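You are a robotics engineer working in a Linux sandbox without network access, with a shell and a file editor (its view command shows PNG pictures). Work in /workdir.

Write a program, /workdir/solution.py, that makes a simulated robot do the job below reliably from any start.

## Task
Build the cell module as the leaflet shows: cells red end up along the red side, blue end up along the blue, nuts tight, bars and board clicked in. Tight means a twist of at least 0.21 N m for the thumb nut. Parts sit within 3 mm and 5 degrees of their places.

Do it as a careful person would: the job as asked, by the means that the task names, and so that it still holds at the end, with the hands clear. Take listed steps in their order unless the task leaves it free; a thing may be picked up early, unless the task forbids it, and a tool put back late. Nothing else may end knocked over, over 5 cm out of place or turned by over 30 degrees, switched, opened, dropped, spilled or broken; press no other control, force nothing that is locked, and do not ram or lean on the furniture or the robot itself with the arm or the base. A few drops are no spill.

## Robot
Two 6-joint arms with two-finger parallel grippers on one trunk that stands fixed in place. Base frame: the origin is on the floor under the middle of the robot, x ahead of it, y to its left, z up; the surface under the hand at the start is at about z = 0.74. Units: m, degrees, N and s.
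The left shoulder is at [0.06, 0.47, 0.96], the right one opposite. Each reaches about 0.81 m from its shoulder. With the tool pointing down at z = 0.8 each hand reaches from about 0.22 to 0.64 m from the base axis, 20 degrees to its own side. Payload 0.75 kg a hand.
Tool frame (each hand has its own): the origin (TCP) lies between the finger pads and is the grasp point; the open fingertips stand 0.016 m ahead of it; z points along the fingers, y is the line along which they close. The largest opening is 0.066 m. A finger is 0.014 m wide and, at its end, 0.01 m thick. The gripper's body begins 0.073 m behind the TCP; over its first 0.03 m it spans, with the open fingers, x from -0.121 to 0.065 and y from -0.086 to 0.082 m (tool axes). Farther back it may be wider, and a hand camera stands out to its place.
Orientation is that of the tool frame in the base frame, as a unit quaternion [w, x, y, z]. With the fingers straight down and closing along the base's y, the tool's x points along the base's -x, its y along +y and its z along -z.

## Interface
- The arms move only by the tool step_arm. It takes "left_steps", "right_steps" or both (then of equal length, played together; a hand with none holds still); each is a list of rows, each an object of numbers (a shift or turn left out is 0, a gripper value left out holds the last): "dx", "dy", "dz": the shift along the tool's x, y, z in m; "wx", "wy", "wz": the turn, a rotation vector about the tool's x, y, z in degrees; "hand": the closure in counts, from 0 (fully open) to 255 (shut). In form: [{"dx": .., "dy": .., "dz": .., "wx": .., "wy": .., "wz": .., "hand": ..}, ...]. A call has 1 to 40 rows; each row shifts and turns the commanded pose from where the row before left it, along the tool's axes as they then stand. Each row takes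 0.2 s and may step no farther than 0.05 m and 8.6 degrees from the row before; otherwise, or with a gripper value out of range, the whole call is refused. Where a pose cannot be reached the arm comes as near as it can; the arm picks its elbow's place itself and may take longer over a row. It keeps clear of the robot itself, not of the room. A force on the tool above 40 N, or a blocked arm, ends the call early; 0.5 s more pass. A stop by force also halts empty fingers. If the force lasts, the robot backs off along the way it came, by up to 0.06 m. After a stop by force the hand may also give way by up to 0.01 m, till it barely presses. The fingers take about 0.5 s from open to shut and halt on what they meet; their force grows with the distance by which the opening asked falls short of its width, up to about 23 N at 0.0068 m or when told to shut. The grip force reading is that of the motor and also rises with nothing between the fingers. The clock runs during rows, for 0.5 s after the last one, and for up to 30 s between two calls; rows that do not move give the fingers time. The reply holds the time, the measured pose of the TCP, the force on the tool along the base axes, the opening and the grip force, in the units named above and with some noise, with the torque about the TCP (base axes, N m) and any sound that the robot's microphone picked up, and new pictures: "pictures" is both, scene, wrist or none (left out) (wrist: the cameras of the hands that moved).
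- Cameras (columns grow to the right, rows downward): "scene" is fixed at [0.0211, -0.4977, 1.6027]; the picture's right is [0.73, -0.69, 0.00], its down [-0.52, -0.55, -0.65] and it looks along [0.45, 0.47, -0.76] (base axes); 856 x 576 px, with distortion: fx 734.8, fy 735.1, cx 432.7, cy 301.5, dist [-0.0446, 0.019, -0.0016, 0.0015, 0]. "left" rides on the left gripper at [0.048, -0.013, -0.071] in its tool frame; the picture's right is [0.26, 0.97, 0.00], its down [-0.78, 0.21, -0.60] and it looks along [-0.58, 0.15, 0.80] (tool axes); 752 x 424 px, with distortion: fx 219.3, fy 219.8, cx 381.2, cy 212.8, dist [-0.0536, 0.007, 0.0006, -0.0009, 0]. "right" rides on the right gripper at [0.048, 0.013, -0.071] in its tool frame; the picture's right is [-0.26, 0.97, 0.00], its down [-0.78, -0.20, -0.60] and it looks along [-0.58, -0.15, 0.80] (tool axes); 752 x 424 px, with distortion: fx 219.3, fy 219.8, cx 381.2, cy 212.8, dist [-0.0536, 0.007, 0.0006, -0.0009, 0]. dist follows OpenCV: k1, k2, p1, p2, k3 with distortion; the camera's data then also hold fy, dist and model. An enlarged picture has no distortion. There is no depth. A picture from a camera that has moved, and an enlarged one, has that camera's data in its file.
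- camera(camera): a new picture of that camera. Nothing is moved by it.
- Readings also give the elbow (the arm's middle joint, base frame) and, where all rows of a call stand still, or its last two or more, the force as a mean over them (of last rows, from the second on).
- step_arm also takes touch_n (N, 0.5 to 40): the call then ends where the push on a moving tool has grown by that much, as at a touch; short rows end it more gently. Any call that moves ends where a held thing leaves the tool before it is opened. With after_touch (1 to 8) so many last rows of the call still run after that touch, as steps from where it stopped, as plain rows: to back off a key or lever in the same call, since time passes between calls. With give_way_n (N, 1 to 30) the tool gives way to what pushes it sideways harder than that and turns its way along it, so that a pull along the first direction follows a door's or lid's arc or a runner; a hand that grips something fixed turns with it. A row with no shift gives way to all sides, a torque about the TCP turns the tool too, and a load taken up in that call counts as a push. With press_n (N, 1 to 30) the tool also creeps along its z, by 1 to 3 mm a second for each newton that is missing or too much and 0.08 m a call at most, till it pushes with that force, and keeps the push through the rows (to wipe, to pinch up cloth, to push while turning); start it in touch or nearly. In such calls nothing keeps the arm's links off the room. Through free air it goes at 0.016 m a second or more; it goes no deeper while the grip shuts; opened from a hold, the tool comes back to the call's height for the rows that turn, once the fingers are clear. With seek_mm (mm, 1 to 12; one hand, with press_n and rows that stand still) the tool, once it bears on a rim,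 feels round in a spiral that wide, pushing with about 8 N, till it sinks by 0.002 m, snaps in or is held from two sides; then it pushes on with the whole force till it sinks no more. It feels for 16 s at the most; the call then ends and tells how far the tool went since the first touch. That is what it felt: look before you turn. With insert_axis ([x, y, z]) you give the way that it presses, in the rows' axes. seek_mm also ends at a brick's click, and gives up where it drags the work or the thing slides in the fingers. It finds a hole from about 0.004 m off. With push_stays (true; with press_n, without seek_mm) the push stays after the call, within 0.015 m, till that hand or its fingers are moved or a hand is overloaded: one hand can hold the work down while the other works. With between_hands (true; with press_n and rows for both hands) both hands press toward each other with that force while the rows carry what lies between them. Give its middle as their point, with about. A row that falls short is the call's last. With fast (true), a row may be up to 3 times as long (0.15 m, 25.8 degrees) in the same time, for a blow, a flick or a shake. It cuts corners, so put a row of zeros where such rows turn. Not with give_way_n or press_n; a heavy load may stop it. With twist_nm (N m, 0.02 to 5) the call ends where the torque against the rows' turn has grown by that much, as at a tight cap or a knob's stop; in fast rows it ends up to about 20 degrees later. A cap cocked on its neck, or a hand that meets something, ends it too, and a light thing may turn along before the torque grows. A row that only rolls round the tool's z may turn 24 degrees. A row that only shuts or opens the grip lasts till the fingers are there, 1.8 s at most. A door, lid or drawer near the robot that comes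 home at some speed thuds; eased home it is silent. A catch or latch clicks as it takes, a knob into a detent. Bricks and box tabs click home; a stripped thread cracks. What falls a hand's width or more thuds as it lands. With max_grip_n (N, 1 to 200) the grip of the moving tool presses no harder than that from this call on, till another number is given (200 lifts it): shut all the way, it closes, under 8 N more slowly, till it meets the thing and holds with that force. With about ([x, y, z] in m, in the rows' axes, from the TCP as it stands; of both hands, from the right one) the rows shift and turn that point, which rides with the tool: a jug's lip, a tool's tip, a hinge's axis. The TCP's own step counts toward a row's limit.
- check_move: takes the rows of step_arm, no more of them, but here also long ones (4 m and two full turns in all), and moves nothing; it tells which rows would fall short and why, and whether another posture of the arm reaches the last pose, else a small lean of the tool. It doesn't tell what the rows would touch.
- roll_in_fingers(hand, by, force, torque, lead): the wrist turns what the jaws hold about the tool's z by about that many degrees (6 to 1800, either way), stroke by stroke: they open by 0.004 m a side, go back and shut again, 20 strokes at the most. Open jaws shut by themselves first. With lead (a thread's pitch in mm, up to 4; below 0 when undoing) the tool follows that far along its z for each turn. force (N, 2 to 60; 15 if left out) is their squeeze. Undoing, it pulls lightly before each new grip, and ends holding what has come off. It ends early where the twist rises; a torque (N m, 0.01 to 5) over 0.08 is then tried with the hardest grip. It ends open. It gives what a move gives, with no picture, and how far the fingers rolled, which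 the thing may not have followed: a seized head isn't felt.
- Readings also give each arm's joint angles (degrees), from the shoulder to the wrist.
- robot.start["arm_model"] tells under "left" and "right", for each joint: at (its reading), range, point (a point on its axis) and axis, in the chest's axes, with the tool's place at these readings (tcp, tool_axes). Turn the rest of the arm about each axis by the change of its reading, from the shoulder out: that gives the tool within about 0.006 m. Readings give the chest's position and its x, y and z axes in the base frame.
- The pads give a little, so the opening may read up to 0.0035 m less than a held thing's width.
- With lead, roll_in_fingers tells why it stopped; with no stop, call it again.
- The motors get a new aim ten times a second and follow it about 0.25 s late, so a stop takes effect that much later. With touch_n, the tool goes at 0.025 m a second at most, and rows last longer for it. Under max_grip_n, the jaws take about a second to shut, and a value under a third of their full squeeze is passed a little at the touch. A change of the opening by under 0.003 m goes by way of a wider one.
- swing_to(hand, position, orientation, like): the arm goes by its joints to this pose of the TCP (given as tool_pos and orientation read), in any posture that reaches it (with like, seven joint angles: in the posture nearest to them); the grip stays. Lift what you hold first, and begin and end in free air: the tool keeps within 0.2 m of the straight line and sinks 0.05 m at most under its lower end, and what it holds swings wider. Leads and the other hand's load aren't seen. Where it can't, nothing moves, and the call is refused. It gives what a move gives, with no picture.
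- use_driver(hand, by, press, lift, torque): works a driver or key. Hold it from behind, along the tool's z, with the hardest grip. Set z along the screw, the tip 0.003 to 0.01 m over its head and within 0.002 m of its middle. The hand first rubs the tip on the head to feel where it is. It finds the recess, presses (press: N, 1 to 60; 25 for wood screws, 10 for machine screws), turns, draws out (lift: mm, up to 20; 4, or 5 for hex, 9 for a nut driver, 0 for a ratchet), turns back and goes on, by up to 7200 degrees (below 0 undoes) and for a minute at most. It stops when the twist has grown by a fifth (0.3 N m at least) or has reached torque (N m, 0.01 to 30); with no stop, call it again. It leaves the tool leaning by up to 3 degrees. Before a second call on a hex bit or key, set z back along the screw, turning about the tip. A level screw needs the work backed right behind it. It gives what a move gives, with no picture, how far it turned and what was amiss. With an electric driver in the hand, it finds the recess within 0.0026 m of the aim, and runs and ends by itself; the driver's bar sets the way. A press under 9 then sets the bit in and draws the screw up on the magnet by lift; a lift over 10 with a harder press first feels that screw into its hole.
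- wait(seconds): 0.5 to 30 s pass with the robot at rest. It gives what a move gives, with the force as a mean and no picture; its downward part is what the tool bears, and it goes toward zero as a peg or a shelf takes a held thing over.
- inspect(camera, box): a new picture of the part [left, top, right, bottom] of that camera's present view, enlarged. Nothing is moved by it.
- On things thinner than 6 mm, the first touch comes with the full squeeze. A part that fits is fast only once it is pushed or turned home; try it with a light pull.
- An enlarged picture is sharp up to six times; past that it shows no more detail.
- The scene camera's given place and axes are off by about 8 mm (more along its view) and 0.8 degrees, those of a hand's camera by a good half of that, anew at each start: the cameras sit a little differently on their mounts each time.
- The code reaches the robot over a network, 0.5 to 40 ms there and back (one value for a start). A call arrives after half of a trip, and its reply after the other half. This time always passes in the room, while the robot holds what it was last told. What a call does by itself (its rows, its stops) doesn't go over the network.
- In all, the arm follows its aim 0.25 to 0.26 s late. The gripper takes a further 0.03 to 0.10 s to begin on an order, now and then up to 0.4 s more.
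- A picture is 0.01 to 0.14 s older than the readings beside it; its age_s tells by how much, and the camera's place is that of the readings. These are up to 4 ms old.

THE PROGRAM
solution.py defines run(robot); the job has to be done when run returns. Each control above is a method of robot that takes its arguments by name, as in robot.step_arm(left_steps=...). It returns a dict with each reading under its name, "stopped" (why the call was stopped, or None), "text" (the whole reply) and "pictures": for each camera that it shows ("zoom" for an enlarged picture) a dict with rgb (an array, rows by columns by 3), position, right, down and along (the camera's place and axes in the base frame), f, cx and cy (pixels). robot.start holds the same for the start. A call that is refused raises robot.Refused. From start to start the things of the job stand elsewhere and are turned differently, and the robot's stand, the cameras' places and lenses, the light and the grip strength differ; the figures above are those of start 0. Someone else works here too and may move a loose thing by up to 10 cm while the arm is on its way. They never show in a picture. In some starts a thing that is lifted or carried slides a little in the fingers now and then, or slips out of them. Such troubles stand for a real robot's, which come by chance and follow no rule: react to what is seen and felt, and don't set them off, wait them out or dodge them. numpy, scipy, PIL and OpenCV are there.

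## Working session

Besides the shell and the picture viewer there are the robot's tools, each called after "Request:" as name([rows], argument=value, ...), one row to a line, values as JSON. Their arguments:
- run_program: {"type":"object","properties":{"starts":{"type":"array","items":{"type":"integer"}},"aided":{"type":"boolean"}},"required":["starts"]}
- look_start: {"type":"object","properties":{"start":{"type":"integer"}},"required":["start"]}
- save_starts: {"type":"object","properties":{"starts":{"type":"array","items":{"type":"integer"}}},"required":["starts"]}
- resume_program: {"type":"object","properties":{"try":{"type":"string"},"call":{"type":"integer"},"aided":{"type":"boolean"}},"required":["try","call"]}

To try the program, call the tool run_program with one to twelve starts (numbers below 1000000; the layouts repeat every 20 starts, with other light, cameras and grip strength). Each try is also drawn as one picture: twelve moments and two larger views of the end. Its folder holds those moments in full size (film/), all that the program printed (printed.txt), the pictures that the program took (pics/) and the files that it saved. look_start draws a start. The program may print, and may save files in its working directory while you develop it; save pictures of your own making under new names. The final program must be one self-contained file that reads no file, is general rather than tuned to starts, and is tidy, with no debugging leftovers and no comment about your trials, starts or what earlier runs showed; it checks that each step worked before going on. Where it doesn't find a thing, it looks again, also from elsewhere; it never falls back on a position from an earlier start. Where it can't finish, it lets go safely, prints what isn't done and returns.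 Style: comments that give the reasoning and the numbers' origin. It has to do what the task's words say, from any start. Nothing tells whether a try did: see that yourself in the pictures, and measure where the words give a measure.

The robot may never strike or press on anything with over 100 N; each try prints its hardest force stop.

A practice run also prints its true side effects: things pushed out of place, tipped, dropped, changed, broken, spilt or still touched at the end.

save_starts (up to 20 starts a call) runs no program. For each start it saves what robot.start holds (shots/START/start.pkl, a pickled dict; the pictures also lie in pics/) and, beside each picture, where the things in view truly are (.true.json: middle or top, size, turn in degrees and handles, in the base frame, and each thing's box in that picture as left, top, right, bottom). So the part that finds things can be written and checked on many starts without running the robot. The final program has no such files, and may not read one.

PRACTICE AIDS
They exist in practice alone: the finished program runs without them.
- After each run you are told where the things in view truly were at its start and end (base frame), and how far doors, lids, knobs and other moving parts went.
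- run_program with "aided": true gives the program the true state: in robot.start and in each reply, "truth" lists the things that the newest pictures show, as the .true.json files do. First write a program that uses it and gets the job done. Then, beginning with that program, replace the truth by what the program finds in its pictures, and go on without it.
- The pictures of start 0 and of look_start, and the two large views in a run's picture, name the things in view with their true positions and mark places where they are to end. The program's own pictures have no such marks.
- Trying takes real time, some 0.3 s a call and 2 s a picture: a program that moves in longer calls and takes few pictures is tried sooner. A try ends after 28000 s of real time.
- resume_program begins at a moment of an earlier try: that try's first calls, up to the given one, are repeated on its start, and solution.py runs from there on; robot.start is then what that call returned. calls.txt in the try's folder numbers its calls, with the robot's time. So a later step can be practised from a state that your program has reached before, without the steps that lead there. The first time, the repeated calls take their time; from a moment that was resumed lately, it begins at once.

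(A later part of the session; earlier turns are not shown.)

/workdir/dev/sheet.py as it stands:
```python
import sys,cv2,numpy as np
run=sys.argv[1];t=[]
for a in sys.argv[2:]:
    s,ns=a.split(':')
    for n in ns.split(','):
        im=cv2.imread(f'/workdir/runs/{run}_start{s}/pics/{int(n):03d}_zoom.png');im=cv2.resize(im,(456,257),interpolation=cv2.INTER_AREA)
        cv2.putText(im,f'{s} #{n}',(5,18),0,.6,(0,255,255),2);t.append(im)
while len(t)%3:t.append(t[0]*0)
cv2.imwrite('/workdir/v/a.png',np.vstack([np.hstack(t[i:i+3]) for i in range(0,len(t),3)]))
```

```bash
cd /workdir && awk '$2>1250 && $2<1700' runs/034_start314/calls.txt | awk '{printf "%s:%s:%s ", $1,$2,substr($4,1,4)}'; echo; ls runs/034_start314/film; sed -n 98,118p src/p5_map.py
```

```text
835:1251.0:step 836:1252.1:step 837:1253.0:step 838:1254.7:step 839:1254.7:insp 840:1257.8:step 841:1260.4:step 842:1261.7:step 843:1261.8:insp 844:1263.7:step 845:1263.7:insp 846:1265.8:step 847:1266.5:step 848:1267.2:step 849:1268.0:step 850:1269.1:step 851:1269.8:step 852:1270.7:step 853:1272.4:step 854:1272.5:insp 855:1275.1:step 856:1279.1:step 857:1280.6:step 858:1280.6:insp 859:1283.2:step 860:1283.3:insp 861:1285.3:step 862:1286.5:step 863:1287.4:step 864:1288.9:step 865:1288.9:insp 866:1292.1:step 867:1296.9:step 868:1298.2:step 869:1298.2:insp 870:1300.2:step 871:1300.2:insp 872:1302.0:step 873:1302.7:step 874:1303.4:step 875:1304.1:step 876:1304.9:step 877:1305.6:step 878:1306.7:step 879:1308.4:step 880:1308.5:insp 881:1311.5:step 882:1314.5:step 883:1315.8:step 884:1315.8:insp 885:1318.6:step 886:1318.6:insp 887:1320.8:step 888:1321.9:step 889:1322.8:step 890:1323.7:step 891:1325.3:step 892:1325.3:insp 893:1329.6:step 894:1333.1:step 895:1334.3:step 896:1334.3:insp 897:1342.0:step 898:1347.6:step 899:1349.5:step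 900:1349.5:insp 901:1352.9:step 902:1353.6:step 903:1354.3:step 904:1355.0:step 905:1355.7:step 906:1357.0:step 907:1358.7:step 908:1358.7:insp 909:1361.9:step 910:1363.7:step 911:1363.7:insp 912:1376.4:step 913:1377.1:step 914:1377.2:insp 915:1380.8:step 916:1381.5:step 917:1381.5:insp 918:1386.1:step 919:1386.8:step 920:1386.8:insp 921:1411.2:step 922:1411.2:insp 923:1419.2:step 924:1419.9:step 925:1419.9:insp 926:1423.5:step 927:1424.3:step 928:1424.3:insp 929:1428.7:step 930:1429.4:step 931:1429.4:insp 932:1457.0:step 933:1457.0:insp 934:1467.7:step 935:1467.7:insp 936:1472.1:step 937:1472.1:insp 938:1479.6:step 939:1479.6:insp 940:1490.5:step 941:1490.5:insp 942:1499.4:step 943:1499.4:insp 944:1512.6:step 945:1512.6:insp 946:1523.2:step 947:1530.0:step 948:1530.1:insp 949:1535.3:step 950:1535.3:insp 951:1542.2:step 952:1542.2:insp 953:1546.2:step 954:1546.2:insp 955:1550.9:step 956:1550.9:insp 957:1559.5:step 958:1559.5:insp 959:1569.1:step 960:1571.5:step 961:1571.5:insp 962:1581.9:step 963:1581.9:insp 964:1585.7:step 965:1585.7:insp 966:1590.0:step 967:1590.7:step 968:1590.7:insp 969:1594.3:step 970:1595.0:step 971:1595.0:insp 972:1605.6:step 973:1606.3:step 974:1606.3:insp 975:1615.3:step 976:1617.7:step 977:1617.7:insp 978:1624.3:step 979:1624.3:insp 980:1628.0:step 981:1628.0:insp 982:1632.2:step 983:1632.9:step 984:1632.9:insp 985:1636.8:step 986:1637.7:step 987:1637.7:insp 988:1647.2:step 989:1648.0:step 990:1648.0:insp 991:1657.0:step 992:1663.8:step 993:1663.9:insp 994:1669.5:step 995:1669.5:insp 996:1676.6:step 997:1676.6:insp 998:1687.0:step 999:1687.8:step 1000:1687.8:insp 1001:1691.5:step 1002:1692.2:step 1003:1692.2:insp 1004:1696.7:step 1005:1697.4:step 1006:1697.5:insp 
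00_0s.png
01_64s.png
02_124s.png
03_253s.png
04_401s.png
05_630s.png
06_867s.png
07_1066s.png
08_1315s.png
09_1823s.png
10_2253s.png
11_2717s.png
# How far two pictures of one part disagree on its place, since the arm has moved in between.
BETWEEN_VIEWS = spread(*[1.2 * MM] * 3, *[0.5 * DEG] * 3)
UNSEEN, GONE, DOUBTFUL, THERE = range(4)


@functools.cache
def ways_to_lie(kind):
    """The rests of a kind, and after them slants some 22 degrees apart, for a part that leans on something."""
    ways, around = list(RESTS[kind]), 2 * np.pi if kind == "top" else np.pi
    for tilt in np.linspace(0, np.pi, 9):
        count = 1 if kind in ROUND else int(np.sin(tilt) * around / (22 * DEG)) + 1
        for side in np.arange(count) * around / count:
            rest = pose(rx(tilt) @ rz(side))
            solid = Solid(shape_of(kind, rest), shift(z=-apply(rest, SHAPES[kind].points)[:, 2].min()) @ rest)
            seen = Swatches(solid, [], solid.middle + 0.4 * UP, 40)
            colour = max((colour for _, colour, _ in RESTS[kind]), key=list(seen.colours).count)
            points = apply(inv(solid.pose), seen.points[seen.colours == colour]) / MM
            if len(points):
                ways.append((solid.pose, colour, points[norm(points - points.mean(0), axis=1).argmin()]))
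    return ways
```

```bash
cd /workdir && python dev/sheet.py 034 314:869,871,880,884,886,892,896,900,908,911,914,917,920,922,925
```

```text
[ WARN:0@0.022] global loadsave.cpp:275 findDecoder imread_('/workdir/runs/034_start314/pics/869_zoom.png'): can't open/read file: check file path/integrity
Traceback (most recent call last):
  File "/workdir/dev/sheet.py", line 6, in <module>
    im=cv2.imread(f'/workdir/runs/{run}_start{s}/pics/{int(n):03d}_zoom.png');im=cv2.resize(im,(456,257),interpolation=cv2.INTER_AREA)
                                                                                 ~~~~~~~~~~^^^^^^^^^^^^^^^^^^^^^^^^^^^^^^^^^^^^^^^^^^^
cv2.error: OpenCV(4.12.0) /io/opencv/modules/imgproc/src/resize.cpp:4208: error: (-215:Assertion failed) !ssize.empty() in function 'resize'
```

View /workdir/v/a.png

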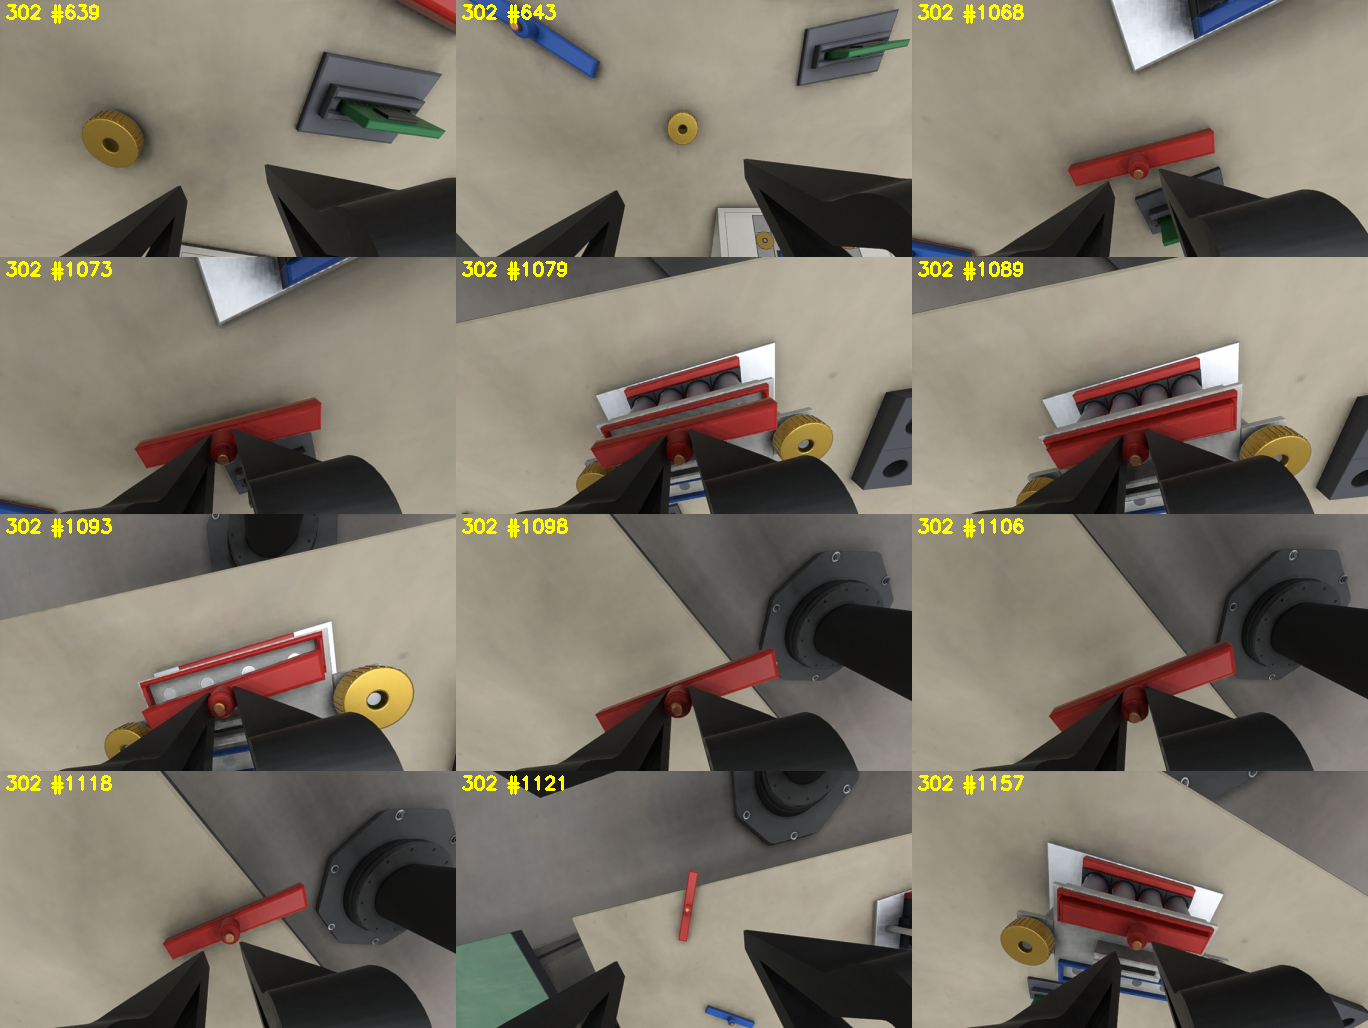

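```bash
cd /workdir && ls runs/034_start314/pics/*.png | xargs -n1 basename | sed 's/_zoom.png//' | sort -n | tr '\n' ' ' | tail -c 1400; echo; grep -c inspect runs/034_start314/calls.txt; grep inspect runs/034_start314/calls.txt | awk '{print $1}' | tr '\n' ' ' | tail -c 1400; cat runs/034_start314/pics/995_zoom.json | head -30
```

```text
020 025 027 030 032 035 038 042 044 050 057 060 074 079 087 089 095 100 103 116 120 127 129 134 139 142 152 156 161 163 168 173 176 188 192 197 199 204 209 217 224 226 233 237 240 253 257 263 265 270 274 276 278 288 291 303 307 313 315 320 323 326 328 337 341 354 358 364 366 371 374 376 378 388 391 404 408 413 415 420 424 426 428 437 441 452 456 460 462 467 472 474 488 492 496 498 504 508 510 520 524 528 530 541 551 561 572 582 592 603 613 617 619 625 629 639 643 645 650 654 656 668 672 676 678 688 699 709 719 729 740 783 825 850 854 856 868 872 874 884 889 891 896 900 902 911 915 917 922 926 928 937 942 944 950 954 958 966 969 972 975 979 981 984 987 990 992 995 997 999 1001 1003 1005 1008 1010 1012 1015 1017 1019 1022 1024 1026 1029 1032 1035 1038 1040 1043 1046 1049 1052 1055 1057 1059 1062 1065 1068 1071 1074 1077 1080 1082 1085 1088 1091 1094 1097 1099 1101 1103 1105 1107 1110 1112 1114 1117 1120 1123 1127 1129 1131 1134 1137 1140 1143 1145 1147 1150 1153 1156 1158 1162 1165 1168 1170 1172 1175 1177 1179 1181 1183 1185 1188 1190 1192 1195 1199 1202 1205 1207 1209 1212 1215 1218 1221 1223 1225 1228 1231 1234 1237 1240 1243 1246 1248 1250 1253 1255 1257 1259 1261 1263 1266 1269 1271 1274 1277 1280 1283 1285 1287 1290 1293 1296 1300 1302 1304 1307 1310 1313 1316 1319 1322 1325 1327 1329 1332 1334 1336 1338 1340 1342 1345 1347 1349 1353 1356 1359 1362 1364 1366 1369 1372 1375 
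319
5 7 9 11 13 15 18 20 22 24 26 28 31 33 38 43 45 58 62 68 70 75 79 82 94 98 103 105 110 114 117 126 130 134 136 141 145 148 159 163 167 169 174 178 186 192 194 200 204 207 219 223 228 230 235 238 240 242 251 254 266 270 275 277 282 285 287 289 298 301 314 318 323 325 330 333 335 337 346 349 361 365 370 372 377 380 382 384 393 396 407 411 415 417 422 426 428 442 446 450 452 457 461 463 473 477 481 483 493 503 513 523 533 543 553 563 567 569 574 578 588 592 594 599 603 605 616 620 624 626 636 646 656 666 676 686 728 770 794 798 800 812 816 818 828 832 834 839 843 845 854 858 860 865 869 871 880 884 886 892 896 900 908 911 914 917 920 922 925 928 931 933 935 937 939 941 943 945 948 950 952 954 956 958 961 963 965 968 971 974 977 979 981 984 987 990 993 995 997 1000 1003 1006 1008 1011 1014 1017 1019 1022 1025 1028 1030 1033 1035 1037 1039 1041 1043 1046 1048 1050 1053 1056 1059 1062 1064 1066 1069 1072 1075 1078 1080 1082 1085 1088 1091 1093 1096 1099 1102 1104 1106 1109 1111 1113 1115 1117 1119 1122 1124 1126 1129 1132 1135 1138 1140 1142 1145 1148 1151 1154 1156 1158 1161 1164 1167 1169 1172 1175 1178 1180 1182 1185 1187 1189 1191 1193 1195 1198 1200 1202 1205 1208 1211 1214 1216 1218 1221 1224 1227 1231 1233 1235 1238 1241 1244 1246 1249 1252 1255 1257 1259 1262 1264 1266 1268 1270 1272 1275 1277 1279 1282 1285 1288 1291 1293 1295 1298 1301 1304 {"position": [0.3074, -0.0933, 1.0885], "right": [-0.6621, 0.7469, 0.0608], "down": [0.6264, 0.5072, 0.5919], "along": [0.4112, 0.4299, -0.8038], "f": 325.7, "cx": 376.1, "cy": 348.1, "age_s": 0.083}
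```

```bash
cd /workdir && cat > dev/callsheet.py <<'E'
import sys,glob,os,subprocess
run,s,calls=sys.argv[1],sys.argv[2],[int(c) for c in sys.argv[3].split(',')]
d=f'/workdir/runs/{run}_start{s}'
ins=[int(l.split()[0]) for l in open(d+'/calls.txt') if 'inspect' in l]
pics=sorted(int(os.path.basename(p).split('_')[0]) for p in glob.glob(d+'/pics/*_zoom.png'))
m=dict(zip(ins,pics));print(len(ins),len(pics),[m[c] for c in calls])
subprocess.run(['python','/workdir/dev/sheet.py',run,f"{s}:"+','.join(str(m[c]) for c in calls)])
E
python dev/callsheet.py 034 314 869,871,880,884,886,892,896,900,908,911,914,917,920,922,925
```

```text
319 319 [926, 928, 937, 942, 944, 950, 954, 958, 966, 969, 972, 975, 979, 981, 984]
```

View /workdir/v/a.png

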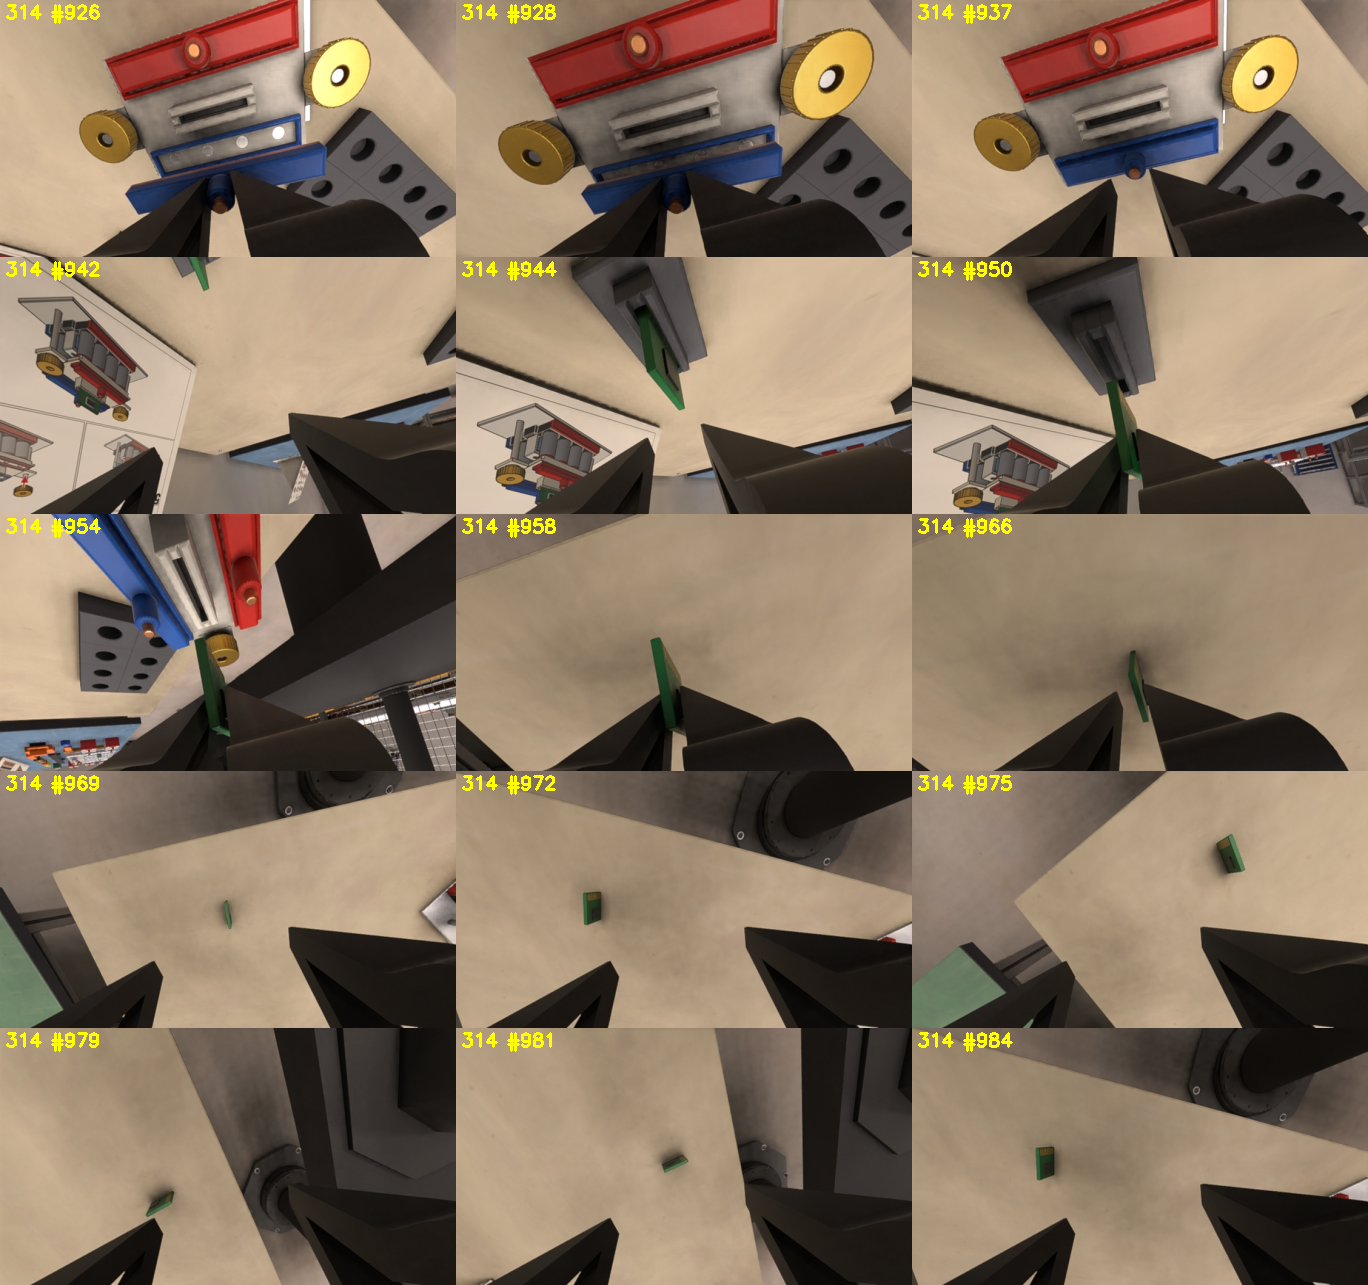

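```bash
cd /workdir && cat src/p8_plan.py
```

```text
# ---------------------------------------------------------------- choosing how to hold a part

# The pads press hardest midway between the TCP and the fingertips.
PINCH = np.array([FINGER_X / 2, 0, 8 * MM])

FLIP = pose(rx(np.pi), (0, 0, CELL_LENGTH))
# From this far back the taker sees the whole of a part that it is offered.
STANDOFF = 0.07
# The deck that carries the arms, with 10 mm to spare, as far as check_move lets a hand come to it.
TRUNK = Solid(Shape([(BLACK, 100, 165, -620, 620, 700, 860)]), np.eye(4))
# Costs only rank the choices. Their unit is a mild awkwardness, such as a hand tilted by 20 degrees or a
# joint some 10 degrees from its limit; a stop on the table counts as three of those.
DETOUR = 3


def hold(width, reach, closing=0, side=0, cost=0):
    """A way to hold a part, in mm and degrees: its width there, the point down to which the fingertips
    reach, the turn of the line of closing from the part's y, and the turn about the part's x from above
    to the side from which the hand comes."""
    return width * MM, pose(rx(side * DEG) @ rz(closing * DEG), np.multiply(reach, MM)), cost


# Fingers that close along a bar have its back under them when they press it in.
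BAR_HOLDS = [hold(12.8, (0, 0, 12.2), a, cost=1.5 * np.cos(a * DEG) ** 2) for a in range(0, 180, 30)]
# The later holds of each kind are for a part that has fallen over, and leave room for the other hand.
HOLDS = {
    "cell": [hold(21, (0, 0, 48)), hold(21, (0, 0, 22), side=180)],
    "strip": [hold(25, (0, 0, 22)), hold(25, (18, 0, 24), cost=6), hold(25, (36, 0, 22), cost=np.inf),
              hold(44, (12, 6, 22), side=90)],
    # Held across its ridge, the top hides the whole module from the camera.
    "top": [hold(13.6, (0, 0, 20), cost=3), hold(50, (0, 0, 16), 90)],
    "nut": [hold(30.4, (0, 0, 6.5)), hold(30.4, (0, 0, 16), side=180)],
    "red bar": BAR_HOLDS + [hold(10.4, (30, 5, 5.2), side=90)],
    "blue bar": BAR_HOLDS + [hold(10.4, (30, 5, 5.2), side=90)],
    "board": [hold(7.4, (0, 0, 18)), hold(40, (0, 0, 18), 90), hold(40, (0, 3, 8), 90, side=90)],
    # These hold nothing: the fingertips bear on a part from above to press it home.
    "bar's back": [*(hold(26, (0, 0, 10.3), a, cost=abs(a - 90) / 30) for a in (60, 90, 120)),
                   hold(0, (0, 0, 30.6), cost=3)],
    "board's edge": [hold(14, (0, 0, 35.3), 90), hold(0, (0, 0, 35.3), cost=1)],
    "point": [hold(0, (0, 0, 0))],
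}


def alike(kind):
    """The turns about its upright axis that leave a part looking the same."""
    return [pose(rz(a * DEG)) for a in range(0, 360, {"top": 360, "cell": 10, "nut": 10, "point": 10}.get(kind, 180))]


@functools.cache
def hand_shape(opening_mm):
    """The gripper in boxes, from the task's figures and the finger wedges in the pictures."""
    x, half = FINGER_X / MM, opening_mm / 2
    rail, camera, mount = (-30, 34, -86, 86, -160, -73), (34, 68, -28, 28, -95, -62), (-125, -30, -36, 36, -160, -85)
    knuckles = (x - 22, x + 28, -half - 36, half + 36, -73, -28)
    boxes = [(BLACK, *box) for box in (rail, camera, mount, knuckles)]
    for s in SIDES:
        boxes += [(BLACK, x - 8.5, x + 7.5, s * half, s * (half + 10), -8, 16),
                  (BLACK, x - 14, x + 14, s * half, s * (half + 18), -28, -8)]
    return Shape(boxes)


def clearance(solid, obstacles, enough=0.015):
    """The least distance of a solid from the table and the obstacles, up to enough."""
    points = apply(solid.pose, solid.shape.points)
    least = enough
    for other in obstacles:
        near = points[norm(points - other.middle, axis=1) < other.shape.radius + least]
        if len(near) or norm(other.middle - solid.middle) < solid.shape.radius:
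            least = min(least, other.distance(near).min(initial=least),
                        solid.distance(apply(other.pose, other.shape.skin)).min())
        if least == 0:
            break
    return least


class Grasp:
    """The tool's pose in a part's frame for one hold, tilted about the line of closing to reach farther."""

    def __init__(self, kind, width, frame, cost, tilt):
        self.kind, self.width, self.tilt, self.axes = kind, width, tilt, frame[:3, :3]
        axes = frame[:3, :3] @ ry(-tilt * DEG) @ DOWN
        # The fingertip's lower corner, 8 mm ahead of the pinch and 7 mm beside it, sets the height.
        self.pinch = apply(frame, (8 * abs(np.cos(tilt * DEG)) + 7 * abs(np.sin(tilt * DEG))) * MM * UP)
        # A nut is held on the wrist's axis, about which it will be turned.
        self.local = pose(axes, self.pinch - axes @ (PINCH * (kind != "nut", 1, 1)))
        self.cost = min((tilt / (22 if tilt > 0 else 14)) ** 2, 6 + abs(tilt) / 50) + 0.5 * (tilt != 0)
        # A part held far from its middle may droop.
        self.cost += (frame[0, 3] / 0.014) ** 2
        # At its seat a part goes in best from straight above, and a nut in no other way.
        self.seating = np.inf if tilt and kind == "nut" else cost + (tilt / 20) ** 2

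    def skews(self):
        """Costs and turns by which the jaws may meet the part askew; they square it up as they shut."""
        yield 0, np.eye(4)
        leans = {"strip": (0, -10, 10), "board": (0,)}.get(self.kind, ())
        for yaw, lean in itertools.product((0, -7, 7, -14, 14, -21, 21), leans):
            if yaw or lean:
                about = pose(self.axes, self.pinch)
                askew = about @ pose(rz(yaw * DEG) @ rx(lean * DEG)) @ inv(about)
                yield 1 + (yaw / (13 if self.kind == "strip" else 5)) ** 2 + (lean / 5) ** 2, askew

    def opening(self, tool, where, picking):
        """How wide the jaws open to take the part, with more room if askew, or to let it go."""
        askew = 0 if self.kind in ROUND else norm(np.cross(tool[:3, 1], where[:3, :3] @ self.local[:3, 1]))
        return min(self.width + (13 * MM + 0.05 * askew if picking else 5.5 * MM), WIDEST)


@functools.cache
def grasps(kind):
    tilts = [0, 8, 16, 24, 32, 40, 46, 52, 58, -8, -16, -24, -32] + [74, 90, -90] * (kind in ROUND)
    return [Grasp(kind, width, frame @ pose(rz(half)), cost, tilt) for width, frame, cost in HOLDS[kind]
            for half in (0, np.pi)[:1 + (kind not in ROUND)] for tilt in tilts]


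@functools.cache
def approaches(kind, picking):
    """For each grasp of a kind, the tool's poses in the part's frame, with what each costs."""
    ways = [[(cost, same @ skew @ grasp.local) for same in alike(kind) for cost, skew in grasp.skews()
             if picking or not cost] for grasp in grasps(kind)]
    return np.array([[cost for cost, _ in row] for row in ways]), np.array([[m for _, m in row] for row in ways])


class Station:
    """A pose at which a part is taken or left, and how well each arm and grasp can do that there."""

    def __init__(self, kind, where, obstacles, rise=0.03, picking=False, seating=False):
        self.kind, self.where, self.obstacles, self.rise, self.picking = kind, where, obstacles, rise, picking
        self.extra, local = approaches(kind, picking)
        if seating:
            self.extra = self.extra + [[grasp.seating] for grasp in grasps(kind)]
        self.nominal, self.tools, self.strains, self.found = where @ local, {}, {}, {}

    def costs(self, arm):
        """The cost of each grasp and way, as far as the arm's joints go. A held part counts as it lies."""
        if arm not in self.strains:
            tools = self.tools[arm] = self.nominal.copy()
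            if arm.held and arm.held.kind == self.kind:
                tools[grasps(self.kind).index(arm.grasp)] @= inv(arm.held.local @ arm.grasp.local)
            down, strains = tools[..., 2, 2] < -0.5, np.full(self.extra.shape, np.inf)
            strains[down] = np.maximum(arm.strain(tools[down]), arm.strain(shift(z=self.rise) @ tools[down]))
            self.strains[arm] = self.extra + strains
        return self.strains[arm]

    def bounds(self, arm):
        """The least that each grasp can cost here, or what it does cost where that has been worked out."""
        return np.array([self.found.get((arm, grasp), [bound])[0]
                         for grasp, bound in zip(grasps(self.kind), self.costs(arm).min(1))])

    def best(self, arm, grasp):
        """Cost and tool pose of the best way with this grasp, with the room round the hand counted in."""
        if (arm, grasp) not in self.found:
            g, best = grasps(self.kind).index(grasp), (np.inf, None)
            for k in np.argsort(self.costs(arm)[g]):
                cost, tool = self.costs(arm)[g, k], self.tools[arm][g, k]
                if cost >= best[0]:
                    break
                hand = Solid(hand_shape(round(grasp.opening(tool, self.where, self.picking) / MM)), tool)
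                # The table's height is known better than the parts' places, so its room counts double.
                over = apply(tool, hand.shape.points)[:, 2].min() - TABLE
                room = min(clearance(hand, self.obstacles + [TRUNK]), 2 * over + 2 * MM)
                cost += 2 * (1 - room / 0.015) ** 2 + 8 * max(1 - room / (3 * MM), 0)
                if room > 0.5 * MM and cost < best[0]:
                    best = (cost, tool)
            self.found[arm, grasp] = best
        return self.found[arm, grasp]


def choices(arms, stations, only):
    """Each arm and grasp (or only one grasp) with the least that it can cost to serve all these stations."""
    return [(grasp.cost + bound, arm, grasp) for arm in arms
            for grasp, bound in zip(grasps(stations[0].kind), sum(station.bounds(arm) for station in stations))
            if only in (None, grasp)]


def least(arms, stations, only=None):
    return min(choice[0] for choice in choices(arms, stations, only))


def choose(arms, stations, only=None):
    """Cost, arm and grasp of the best way to serve all these stations with one grasp."""
    best = (np.inf, None, None)
    for bound, arm, grasp in sorted(choices(arms, stations, only), key=first):
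        if bound >= best[0]:
            break
        cost = grasp.cost + sum(station.best(arm, grasp)[0] for station in stations)
        if cost < best[0]:
            best = (cost, arm, grasp)
    return best


def best_stop(arms, before, spots, target, only):
    """Cost, arm, grasp and spot of the best way for these arms from the stations before to one of the
    spots, and for either arm from there to the target with a new grasp."""
    anyone, best = [arms[0], arms[0].other], (np.inf, None, None, None)
    listed = [(least(arms, [*before, spot], only) + least(anyone, [spot, target]), spot) for spot in spots]
    for bound, spot in sorted(listed, key=first)[:40]:
        if bound + DETOUR < best[0] - 1:
            cost, arm, grasp = choose(arms, [*before, spot], only)
            best = min(best, (cost + choose(anyone, [spot, target])[0] + DETOUR, arm, grasp, spot), key=first)
    return best


@functools.cache
def passes(giving, taking):
    """The taker's tool poses, in the giver's tool frame, in which both hands fit on one part."""
    giver = [Solid(hand_shape(round(giving.width / MM) + spare), np.eye(4)) for spare in (0, 8)]
    taker = hand_shape(round(taking.width / MM) + 12)
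    tools = [inv(giving.local) @ same @ taking.local for same in alike(giving.kind)[::1 + (giving.kind in ROUND)]]
    return [tool for tool in tools if norm(apply(tool, PINCH) - PINCH) > 0.02 or abs(tool[1, 1]) < 0.3
            if all(clearance(Solid(taker, tool @ shift(z=-back)), giver) > 3 * MM for back in (0, 0.03))]


def meeting(giver, grasp):
    """Cost, giver's tool pose and taker's pose relative to it for passing a part above the module:
    each hand comes from its own side, and the taker's camera looks down past the giver's fingers."""
    side, best = giver.outward, (np.inf, None, None)
    ways = np.array([hand_pose((0, 0, 0), -side * azimuth * DEG, tilt * DEG, roll * DEG)
                     for azimuth in range(50, 131, 20) for tilt in range(30, 121, 15) for roll in range(0, 360, 30)])
    gives = np.concatenate([shift(x, y * side, TABLE + z) @ ways
                            for x in (0.32, 0.38, 0.44) for y in (-0.03, 0.03, 0.09) for z in (0.28, 0.34)])
    giving = np.where(lowest(gives) > TABLE + 0.15, giver.strain(gives), np.inf)
    gives, giving = gives[giving < 2], giving[giving < 2]
    for way in passes(giver.grasp, grasp):
        takes = gives @ way
        costs = giving + np.maximum(giver.other.strain(takes), giver.other.strain(takes @ shift(z=-STANDOFF)))
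        costs += way[1, 0] ** 2 + 1 - takes[:, 2, 0]
        costs[(lowest(takes) < TABLE + 0.15) | (side * takes[:, 1, 2] < 0.3)] = np.inf
        best = min(best, (costs.min(), gives[costs.argmin()], way), key=first)
    return best
```

```bash
cd /workdir && cat src/p7_arm.py
```

```text
# ---------------------------------------------------------------- moving an arm

# The TCP's height for long moves: a cell in the fingers then clears the finished module by 0.02 m.
TRAVEL = TABLE + 0.21
# The part of a hand camera's picture that looks between and past the fingers.
BOX = [150, 0, 610, 259]
# What step_arm takes in one call.
MOST_ROWS = 40


class Trouble(Exception):
    """A step didn't go as planned; the caller may try again."""


def blend(a, b, t):
    return nudged(a, t * gap(b, a))


def hand_pose(place, azimuth, tilt=0.0, roll=0.0):
    """The tool pointing down at a place, its tip swung out towards the azimuth by the tilt."""
    return pose(rz(azimuth) @ ry(-tilt) @ DOWN @ rz(roll), place)


def lowest(tools):
    """How far down the hand and a cell in its fingers reach, for each tool pose."""
    return (tools[..., 2, :3] @ np.array(HAND_BODY + [(0, 0, 0.065)]).T).min(-1) + tools[..., 2, 3]


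def counts(width):
    return int(np.clip(round(255 * (1 - width / WIDEST)), 0, 255))


class Arm(Limb):
    """Moves the true tool, allowing for the arm's errors and for its joints' friction."""

    # A moving joint trails its command by a bias and a friction band. These first guesses come
    # from stepping each joint to and fro; every move then refines them.
    BIAS = np.array([0, -0.4, -0.1, 0, 0.15, -0.05]) * DEG
    BAND = np.array([0.15, 0.7, 0.55, 0.25, 0.3, 0.28]) * DEG
    # N m per radian, from the torque that the readings show for a joint's lag.
    STIFFNESS = np.array([43, 265, 227, 10, 37, 10.4])
    # Joint ranges from arm_model with a reserve; the elbow is kept off its stretch, where it is vague.
    LOWEST = np.array([-165, -95, 26, -160, 12, -165]) * DEG
    HIGHEST = np.array([165, 68.5, 170, 160, 121, 165]) * DEG

    def __init__(self, robot, world, side):
        super().__init__(robot.start, world, side)
        self.robot, self.reply = robot, robot.start
        self.command, self.astray = pose_in(robot.start, side), True
        self.friction = np.c_[self.BIAS, self.BAND]
        self.friction_doubt = np.tile(spread(0.3 * DEG, 0.1 * DEG), (6, 1, 1))
        self.heading = np.zeros(6)
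        self.held, self.grasp, self.parked, self.snaps = None, None, False, 0
        self.mishaps, self.fumbled = [], False

    def strain(self, tools):
        """For true tool poses, a cost that grows as the elbow nears its stretch and the other joints
        their limits; inf beyond them. Poses like one at which something went wrong cost more."""
        q = angles(inv(self.chain.foot()) @ tools) - self.chain.errors[:6]
        room = np.minimum(q - self.LOWEST, self.HIGHEST - q) / DEG
        cost = np.square(np.maximum(1 - room / [20, 12, 25, 40, 20, 20], 0)) @ [1, 1, 3, 2, 2, 1]
        for mishap in self.mishaps:
            parallel = (tools[..., :3, :3] * mishap[:3, :3]).sum((-1, -2)) > 1 + 2 * np.cos(25 * DEG)
            cost += 4 * (parallel & (norm(tools[..., :2, 3] - mishap[:2, 3], axis=-1) < 0.02))
        return np.where((room > 0).all(-1), cost + 0.1 * q[..., 5] ** 2, np.inf)

    def solve(self, tool):
        q = self.chain.angles_for(tool @ inv(self.tool.local))
        if q is None:
            raise Trouble(f"the {self.side} arm can't reach a pose on its way")
        return q

    def commanded(self):
        q = angles(shift(*-self.shoulder) @ self.command)
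        return self.chain.q if np.isnan(q).any() else q

    def listen(self, reply):
        """A catch snaps as it takes and pops as it comes undone; the count tells how many hold."""
        heard = " ".join(re.findall(r"heard:.*", reply["text"]))
        self.snaps += heard.count("snap") - heard.count("pop")
        return reply

    def hear(self, reply):
        self.reply = self.listen(reply)
        for arm in (self, self.other):
            arm.opening = reply[arm.side + "_grip_width"]
            arm.follow(pose_in(reply, arm.side))
        return reply

    def step(self, rows, **options):
        self.hear(self.robot.step_arm(**{self.side + "_steps": rows}, **options))

    def lose_command(self):
        """After a stop, or a call that steers itself, the command is only known to be near the tool."""
        self.command = pose_in(self.reply, self.side)
        self.astray = "pose is now the measured one" not in self.reply["text"]
        self.heading[:] = 0

    def send(self, commands, hand=None):
        """Play a list of joint commands as rows."""
        rows = []
        for q in commands:
            target = shift(*self.shoulder) @ frames(q)[-1]
            step = gap(target, self.command)
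            # A row may go 0.05 m and 8.6 degrees.
            for left in range(int(max(norm(step[:3]) / 0.048, norm(step[3:]) / (8.3 * DEG))) + 1, 0, -1):
                then = blend(self.command, target, 1 / left)
                row = gap(inv(self.command) @ then, np.eye(4)) / [1, 1, 1, DEG, DEG, DEG]
                rows.append(dict(zip(("dx", "dy", "dz", "wx", "wy", "wz"), row.tolist())))
                self.command = then
        if hand is not None:
            rows[0]["hand"] = counts(hand)
        for k in range(0, len(rows), MOST_ROWS):
            self.step(rows[k:k + MOST_ROWS])
            if self.reply["stopped"]:
                self.lose_command()
                raise Trouble(f"the {self.side} arm was stopped: {self.reply['stopped']}")
            if self.held and self.empty():
                raise Trouble(f"the {self.held.kind} slipped out of the {self.side} hand")

    def trace(self, path, hand=None, free=True):
        """Go through joint readings, leading each joint by its friction in the way that it turns."""
        begin = before = self.chain.q
        lead, commands = self.commanded() - before, []
        for q in path:
            turning = np.abs(q - before) > 0.04 * DEG
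            self.heading = np.where(turning, np.sign(q - before), self.heading)
            lead = np.where(turning, self.friction[:, 0] + self.friction[:, 1] * self.heading, lead)
            before = np.where(turning, q, before)
            commands.append(before + lead)
        self.send(commands, hand)
        if free:
            self.learn_friction(np.abs(before - begin) > 0, norm(before - begin))

    def learn_friction(self, turned, travel):
        """A small Kalman filter for each joint; the bias drifts as the posture, and with it the load, changes."""
        trail = self.commanded() - self.chain.q
        self.friction_doubt[:, 0, 0] += (0.05 * DEG) ** 2 + (0.005 * travel) ** 2
        for j in np.flatnonzero(turned):
            row, doubt = np.array([1, self.heading[j]]), self.friction_doubt[j]
            gain = doubt @ row / (row @ doubt @ row + (0.15 * DEG) ** 2)
            self.friction[j] += gain * np.clip(trail[j] - row @ self.friction[j], -DEG, DEG)
            doubt -= np.outer(gain, row @ doubt)

    @staticmethod
    def eased(step, pace):
        """Fractions of a way at pace metres (or 200 times as many degrees) a row, slow at both ends."""
        rows = int(1.25 * max(norm(step[:3]) / pace, norm(step[3:]) / (200 * pace * DEG))) + 1
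        speed = np.minimum(np.minimum(np.arange(rows), np.arange(rows)[::-1]) + 1, 3)
        return np.cumsum(speed) / speed.sum()

    def glide(self, target, pace=0.015, hand=None, free=True):
        """A straight move of the true tool."""
        here = self.tool.pose
        self.trace([self.solve(blend(here, target, t)) for t in self.eased(gap(target, here), pace)], hand, free)

    def regain_command(self):
        """swing_to is the one call that sets the command outright; it needs free air."""
        if self.astray:
            here = self.reply
            self.command = pose_in(here, self.side)
            self.hear(self.robot.swing_to(hand=self.side, position=here[self.side + "_tool_pos"],
                                          orientation=here[self.side + "_orientation"],
                                          like=here[self.side + "_joint angles"]))
            self.astray = False

    def swing(self, target, hand=None):
        """A long move by the joints, which neither dips below its ends nor bulges towards the leaflet."""
        self.regain_command()
        begin, end = self.chain.q, self.solve(target)
        swept = max(np.abs(end - begin).max(), norm(gap(target, self.tool.pose)[3:]))
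        floor = min(lowest(self.tool.pose), lowest(target), TABLE + 0.16)
        front = max(self.tool.pose[0, 3], target[0, 3], 0.62)
        path = []
        for t in self.eased(np.r_[0.5 * norm((end - begin)[:3]), 0, 0, swept], 0.035):
            q = begin + t * (end - begin)
            tool = self.chain.tool_at(q)
            kept = self.chain.angles_for(shift(min(front - tool[0, 3], 0), 0, max(floor - lowest(tool), 0)) @ tool)
            path.append(q if kept is None or t > 0.999 else kept)
        self.trace(path, hand)

    def lifted(self, tool, rise):
        """The pose so much higher, its tip swung outwards as far as reaching it takes."""
        tool = shift(z=rise) @ tool
        sideways = unit(np.cross(tool[:3, 3] - self.shoulder, UP))
        for swung in np.arange(0, 40, 2) * DEG:
            for back in (0, 0.02, 0.04) if swung > 30 * DEG else (0,):
                there = nudged(tool, np.r_[back * np.cross(sideways, UP), swung * sideways])
                if self.strain(there) < np.inf:
                    return there
        return tool

    def rise(self):
        """Straight up to the height for long moves."""
        if self.tool.pose[2, 3] < TRAVEL - 0.02:
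            if self.astray:
                self.glide(self.lifted(self.tool.pose, 0.035), pace=0.008, free=False)
                self.regain_command()
            self.descend(self.tool.pose, TRAVEL - self.tool.pose[2, 3], 0, pace=0.02)

    def descend(self, base, to, start, pace=0.012, hand=None):
        """Go straight down or up over a pose, between two heights above it."""
        shares = self.eased(np.r_[to - start, np.zeros(5)], pace)
        offset = gap(self.tool.pose, self.lifted(base, start))
        self.trace([self.solve(nudged(self.lifted(base, start + t * (to - start)), offset * max(1 - 2 * t, 0)))
                    for t in shares], hand)

    def travel(self, base, to, hand=None):
        """Over everything on the table to a height above a pose."""
        self.other.park()
        self.rise()
        top = max(TRAVEL - base[2, 3], to)
        self.parked = False
        self.swing(self.lifted(base, top), hand)
        if top > to:
            self.descend(base, to, top, pace=0.02)

    def park(self):
        """Out of the other arm's way and view, high in front of this arm's shoulder."""
        if not self.parked:
            self.rise()
            self.swing(hand_pose((0.27, 0.42 * self.outward, TABLE + 0.28), -0.2 * self.outward))
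            self.parked = True

    def grip(self, width):
        """A stop by force halts the fingers as well, so the order is then given once more."""
        for _ in range(2):
            self.step([{"hand": counts(width)}])
            if not self.reply["stopped"]:
                return
            self.lose_command()

    def grips(self, width):
        """The pads give, so the opening reads about 1 mm less than what lies between them."""
        return abs(self.opening - width + MM) < 3 * MM

    def empty(self):
        return self.opening < 2 * MM

    def slid(self, since=None):
        """Whether the held part has slid by a third of the pads' length, or swung, from its grasp or a later pose."""
        moved = self.held.local @ (self.grasp.local if since is None else inv(since))
        return norm(apply(moved, PINCH) - PINCH) > 7 * MM or norm(turn_of(moved[:3, :3])) > 12 * DEG

    def step_note(self, goal):
        pass

    def height_over(self, base):
        return self.tool.pose[2, 3] - base[2, 3]

    def push(self, base, force):
        """Press the fingertips straight down, over a pose. The joints are springs, so each is
        commanded on by its share of the torque; a lower pose alone would also shove sideways."""
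        links = [self.chain.foot() @ m for m in frames(self.chain.q + self.chain.offsets(self.chain.q))]
        give = -force * jacobian(links, apply(self.tool.pose, PINCH))[2] / self.STIFFNESS
        self.heading = np.where(np.abs(give) > 0.1 * DEG, np.sign(give), self.heading)
        lead = self.friction[:, 0] + self.friction[:, 1] * self.heading
        end = self.solve(shift(z=self.height_over(base)) @ base) + lead + give
        self.send(np.linspace(self.commanded(), end, 2 + int(force / 2.5))[1:])

    def relax(self):
        """Take the tension out of the joints, so that the hand stays put when the fingers open."""
        self.heading[:] = 0
        self.send([self.chain.q + self.friction[:, 0]])

    def sink(self, base, force, rim=0.0):
        """Lower the tool towards a pose in short steps, till something snaps in, or it bears on something
        and a push takes it no farther; nothing is expected above the rim. The force reading is mostly
        friction, so the touch is told by the tool's falling behind. Returns its height over the pose."""
        goal, snaps = self.height_over(base), self.snaps
        for _ in range(30):
            goal -= 3 * MM
            self.trace([self.solve(shift(z=goal) @ base)], free=goal > rim + 3 * MM)
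            height = self.height_over(base)
            self.step_note(goal)
            if height - goal > 3 * MM:
                for share in np.linspace(0, force, 2 + int(force / 7))[1:]:
                    if self.snaps <= snaps and self.height_over(base) > height - 2.5 * MM:
                        self.push(base, share)
                goal = self.height_over(base)
                if goal > height - 2.5 * MM:
                    break
            if self.snaps > snaps or height < -8 * MM:
                break
        return self.height_over(base)

    def roll(self, angle, pace, twist=None):
        """Turn the wrist alone, at pace a row, till the torque against it has grown by twist.
        Returns whether it was stopped."""
        count = int(abs(angle) / pace) + 1
        rows = [{"wz": angle / count / DEG}] * count
        for k in range(0, count, MOST_ROWS):
            self.step(rows[k:k + MOST_ROWS], **{"twist_nm": twist} if twist else {})
            if self.reply["stopped"]:
                self.lose_command()
                return True
            self.command = self.command @ pose(rz(angle / count * len(rows[k:k + MOST_ROWS])))
        return False

    def twist(self):
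        """The torque that the wrist's motor puts out, clockwise as the tool looks."""
        return -np.dot(self.reply[self.side + "_ft_torque"], pose_in(self.reply, self.side)[:3, 2])

    def view(self):
        return self.view_of(self.listen(self.robot.inspect(camera=self.side, box=BOX))["pictures"]["zoom"])

    def viewpoint(self, spot, distance, roll):
        """The least tilted tool pose from which the camera has the spot in the middle of what it sees
        past the fingers, or None."""
        back = shift(*-apply(self.mount, distance * unit(np.array([0, -0.42, 1]))))
        for tilt in np.arange(-10, 50, 5) * DEG:
            tool = hand_pose(spot, np.arctan2(*(spot - self.shoulder)[1::-1]), tilt, roll) @ back
            if self.strain(tool) < 1.2:
                return tool
```

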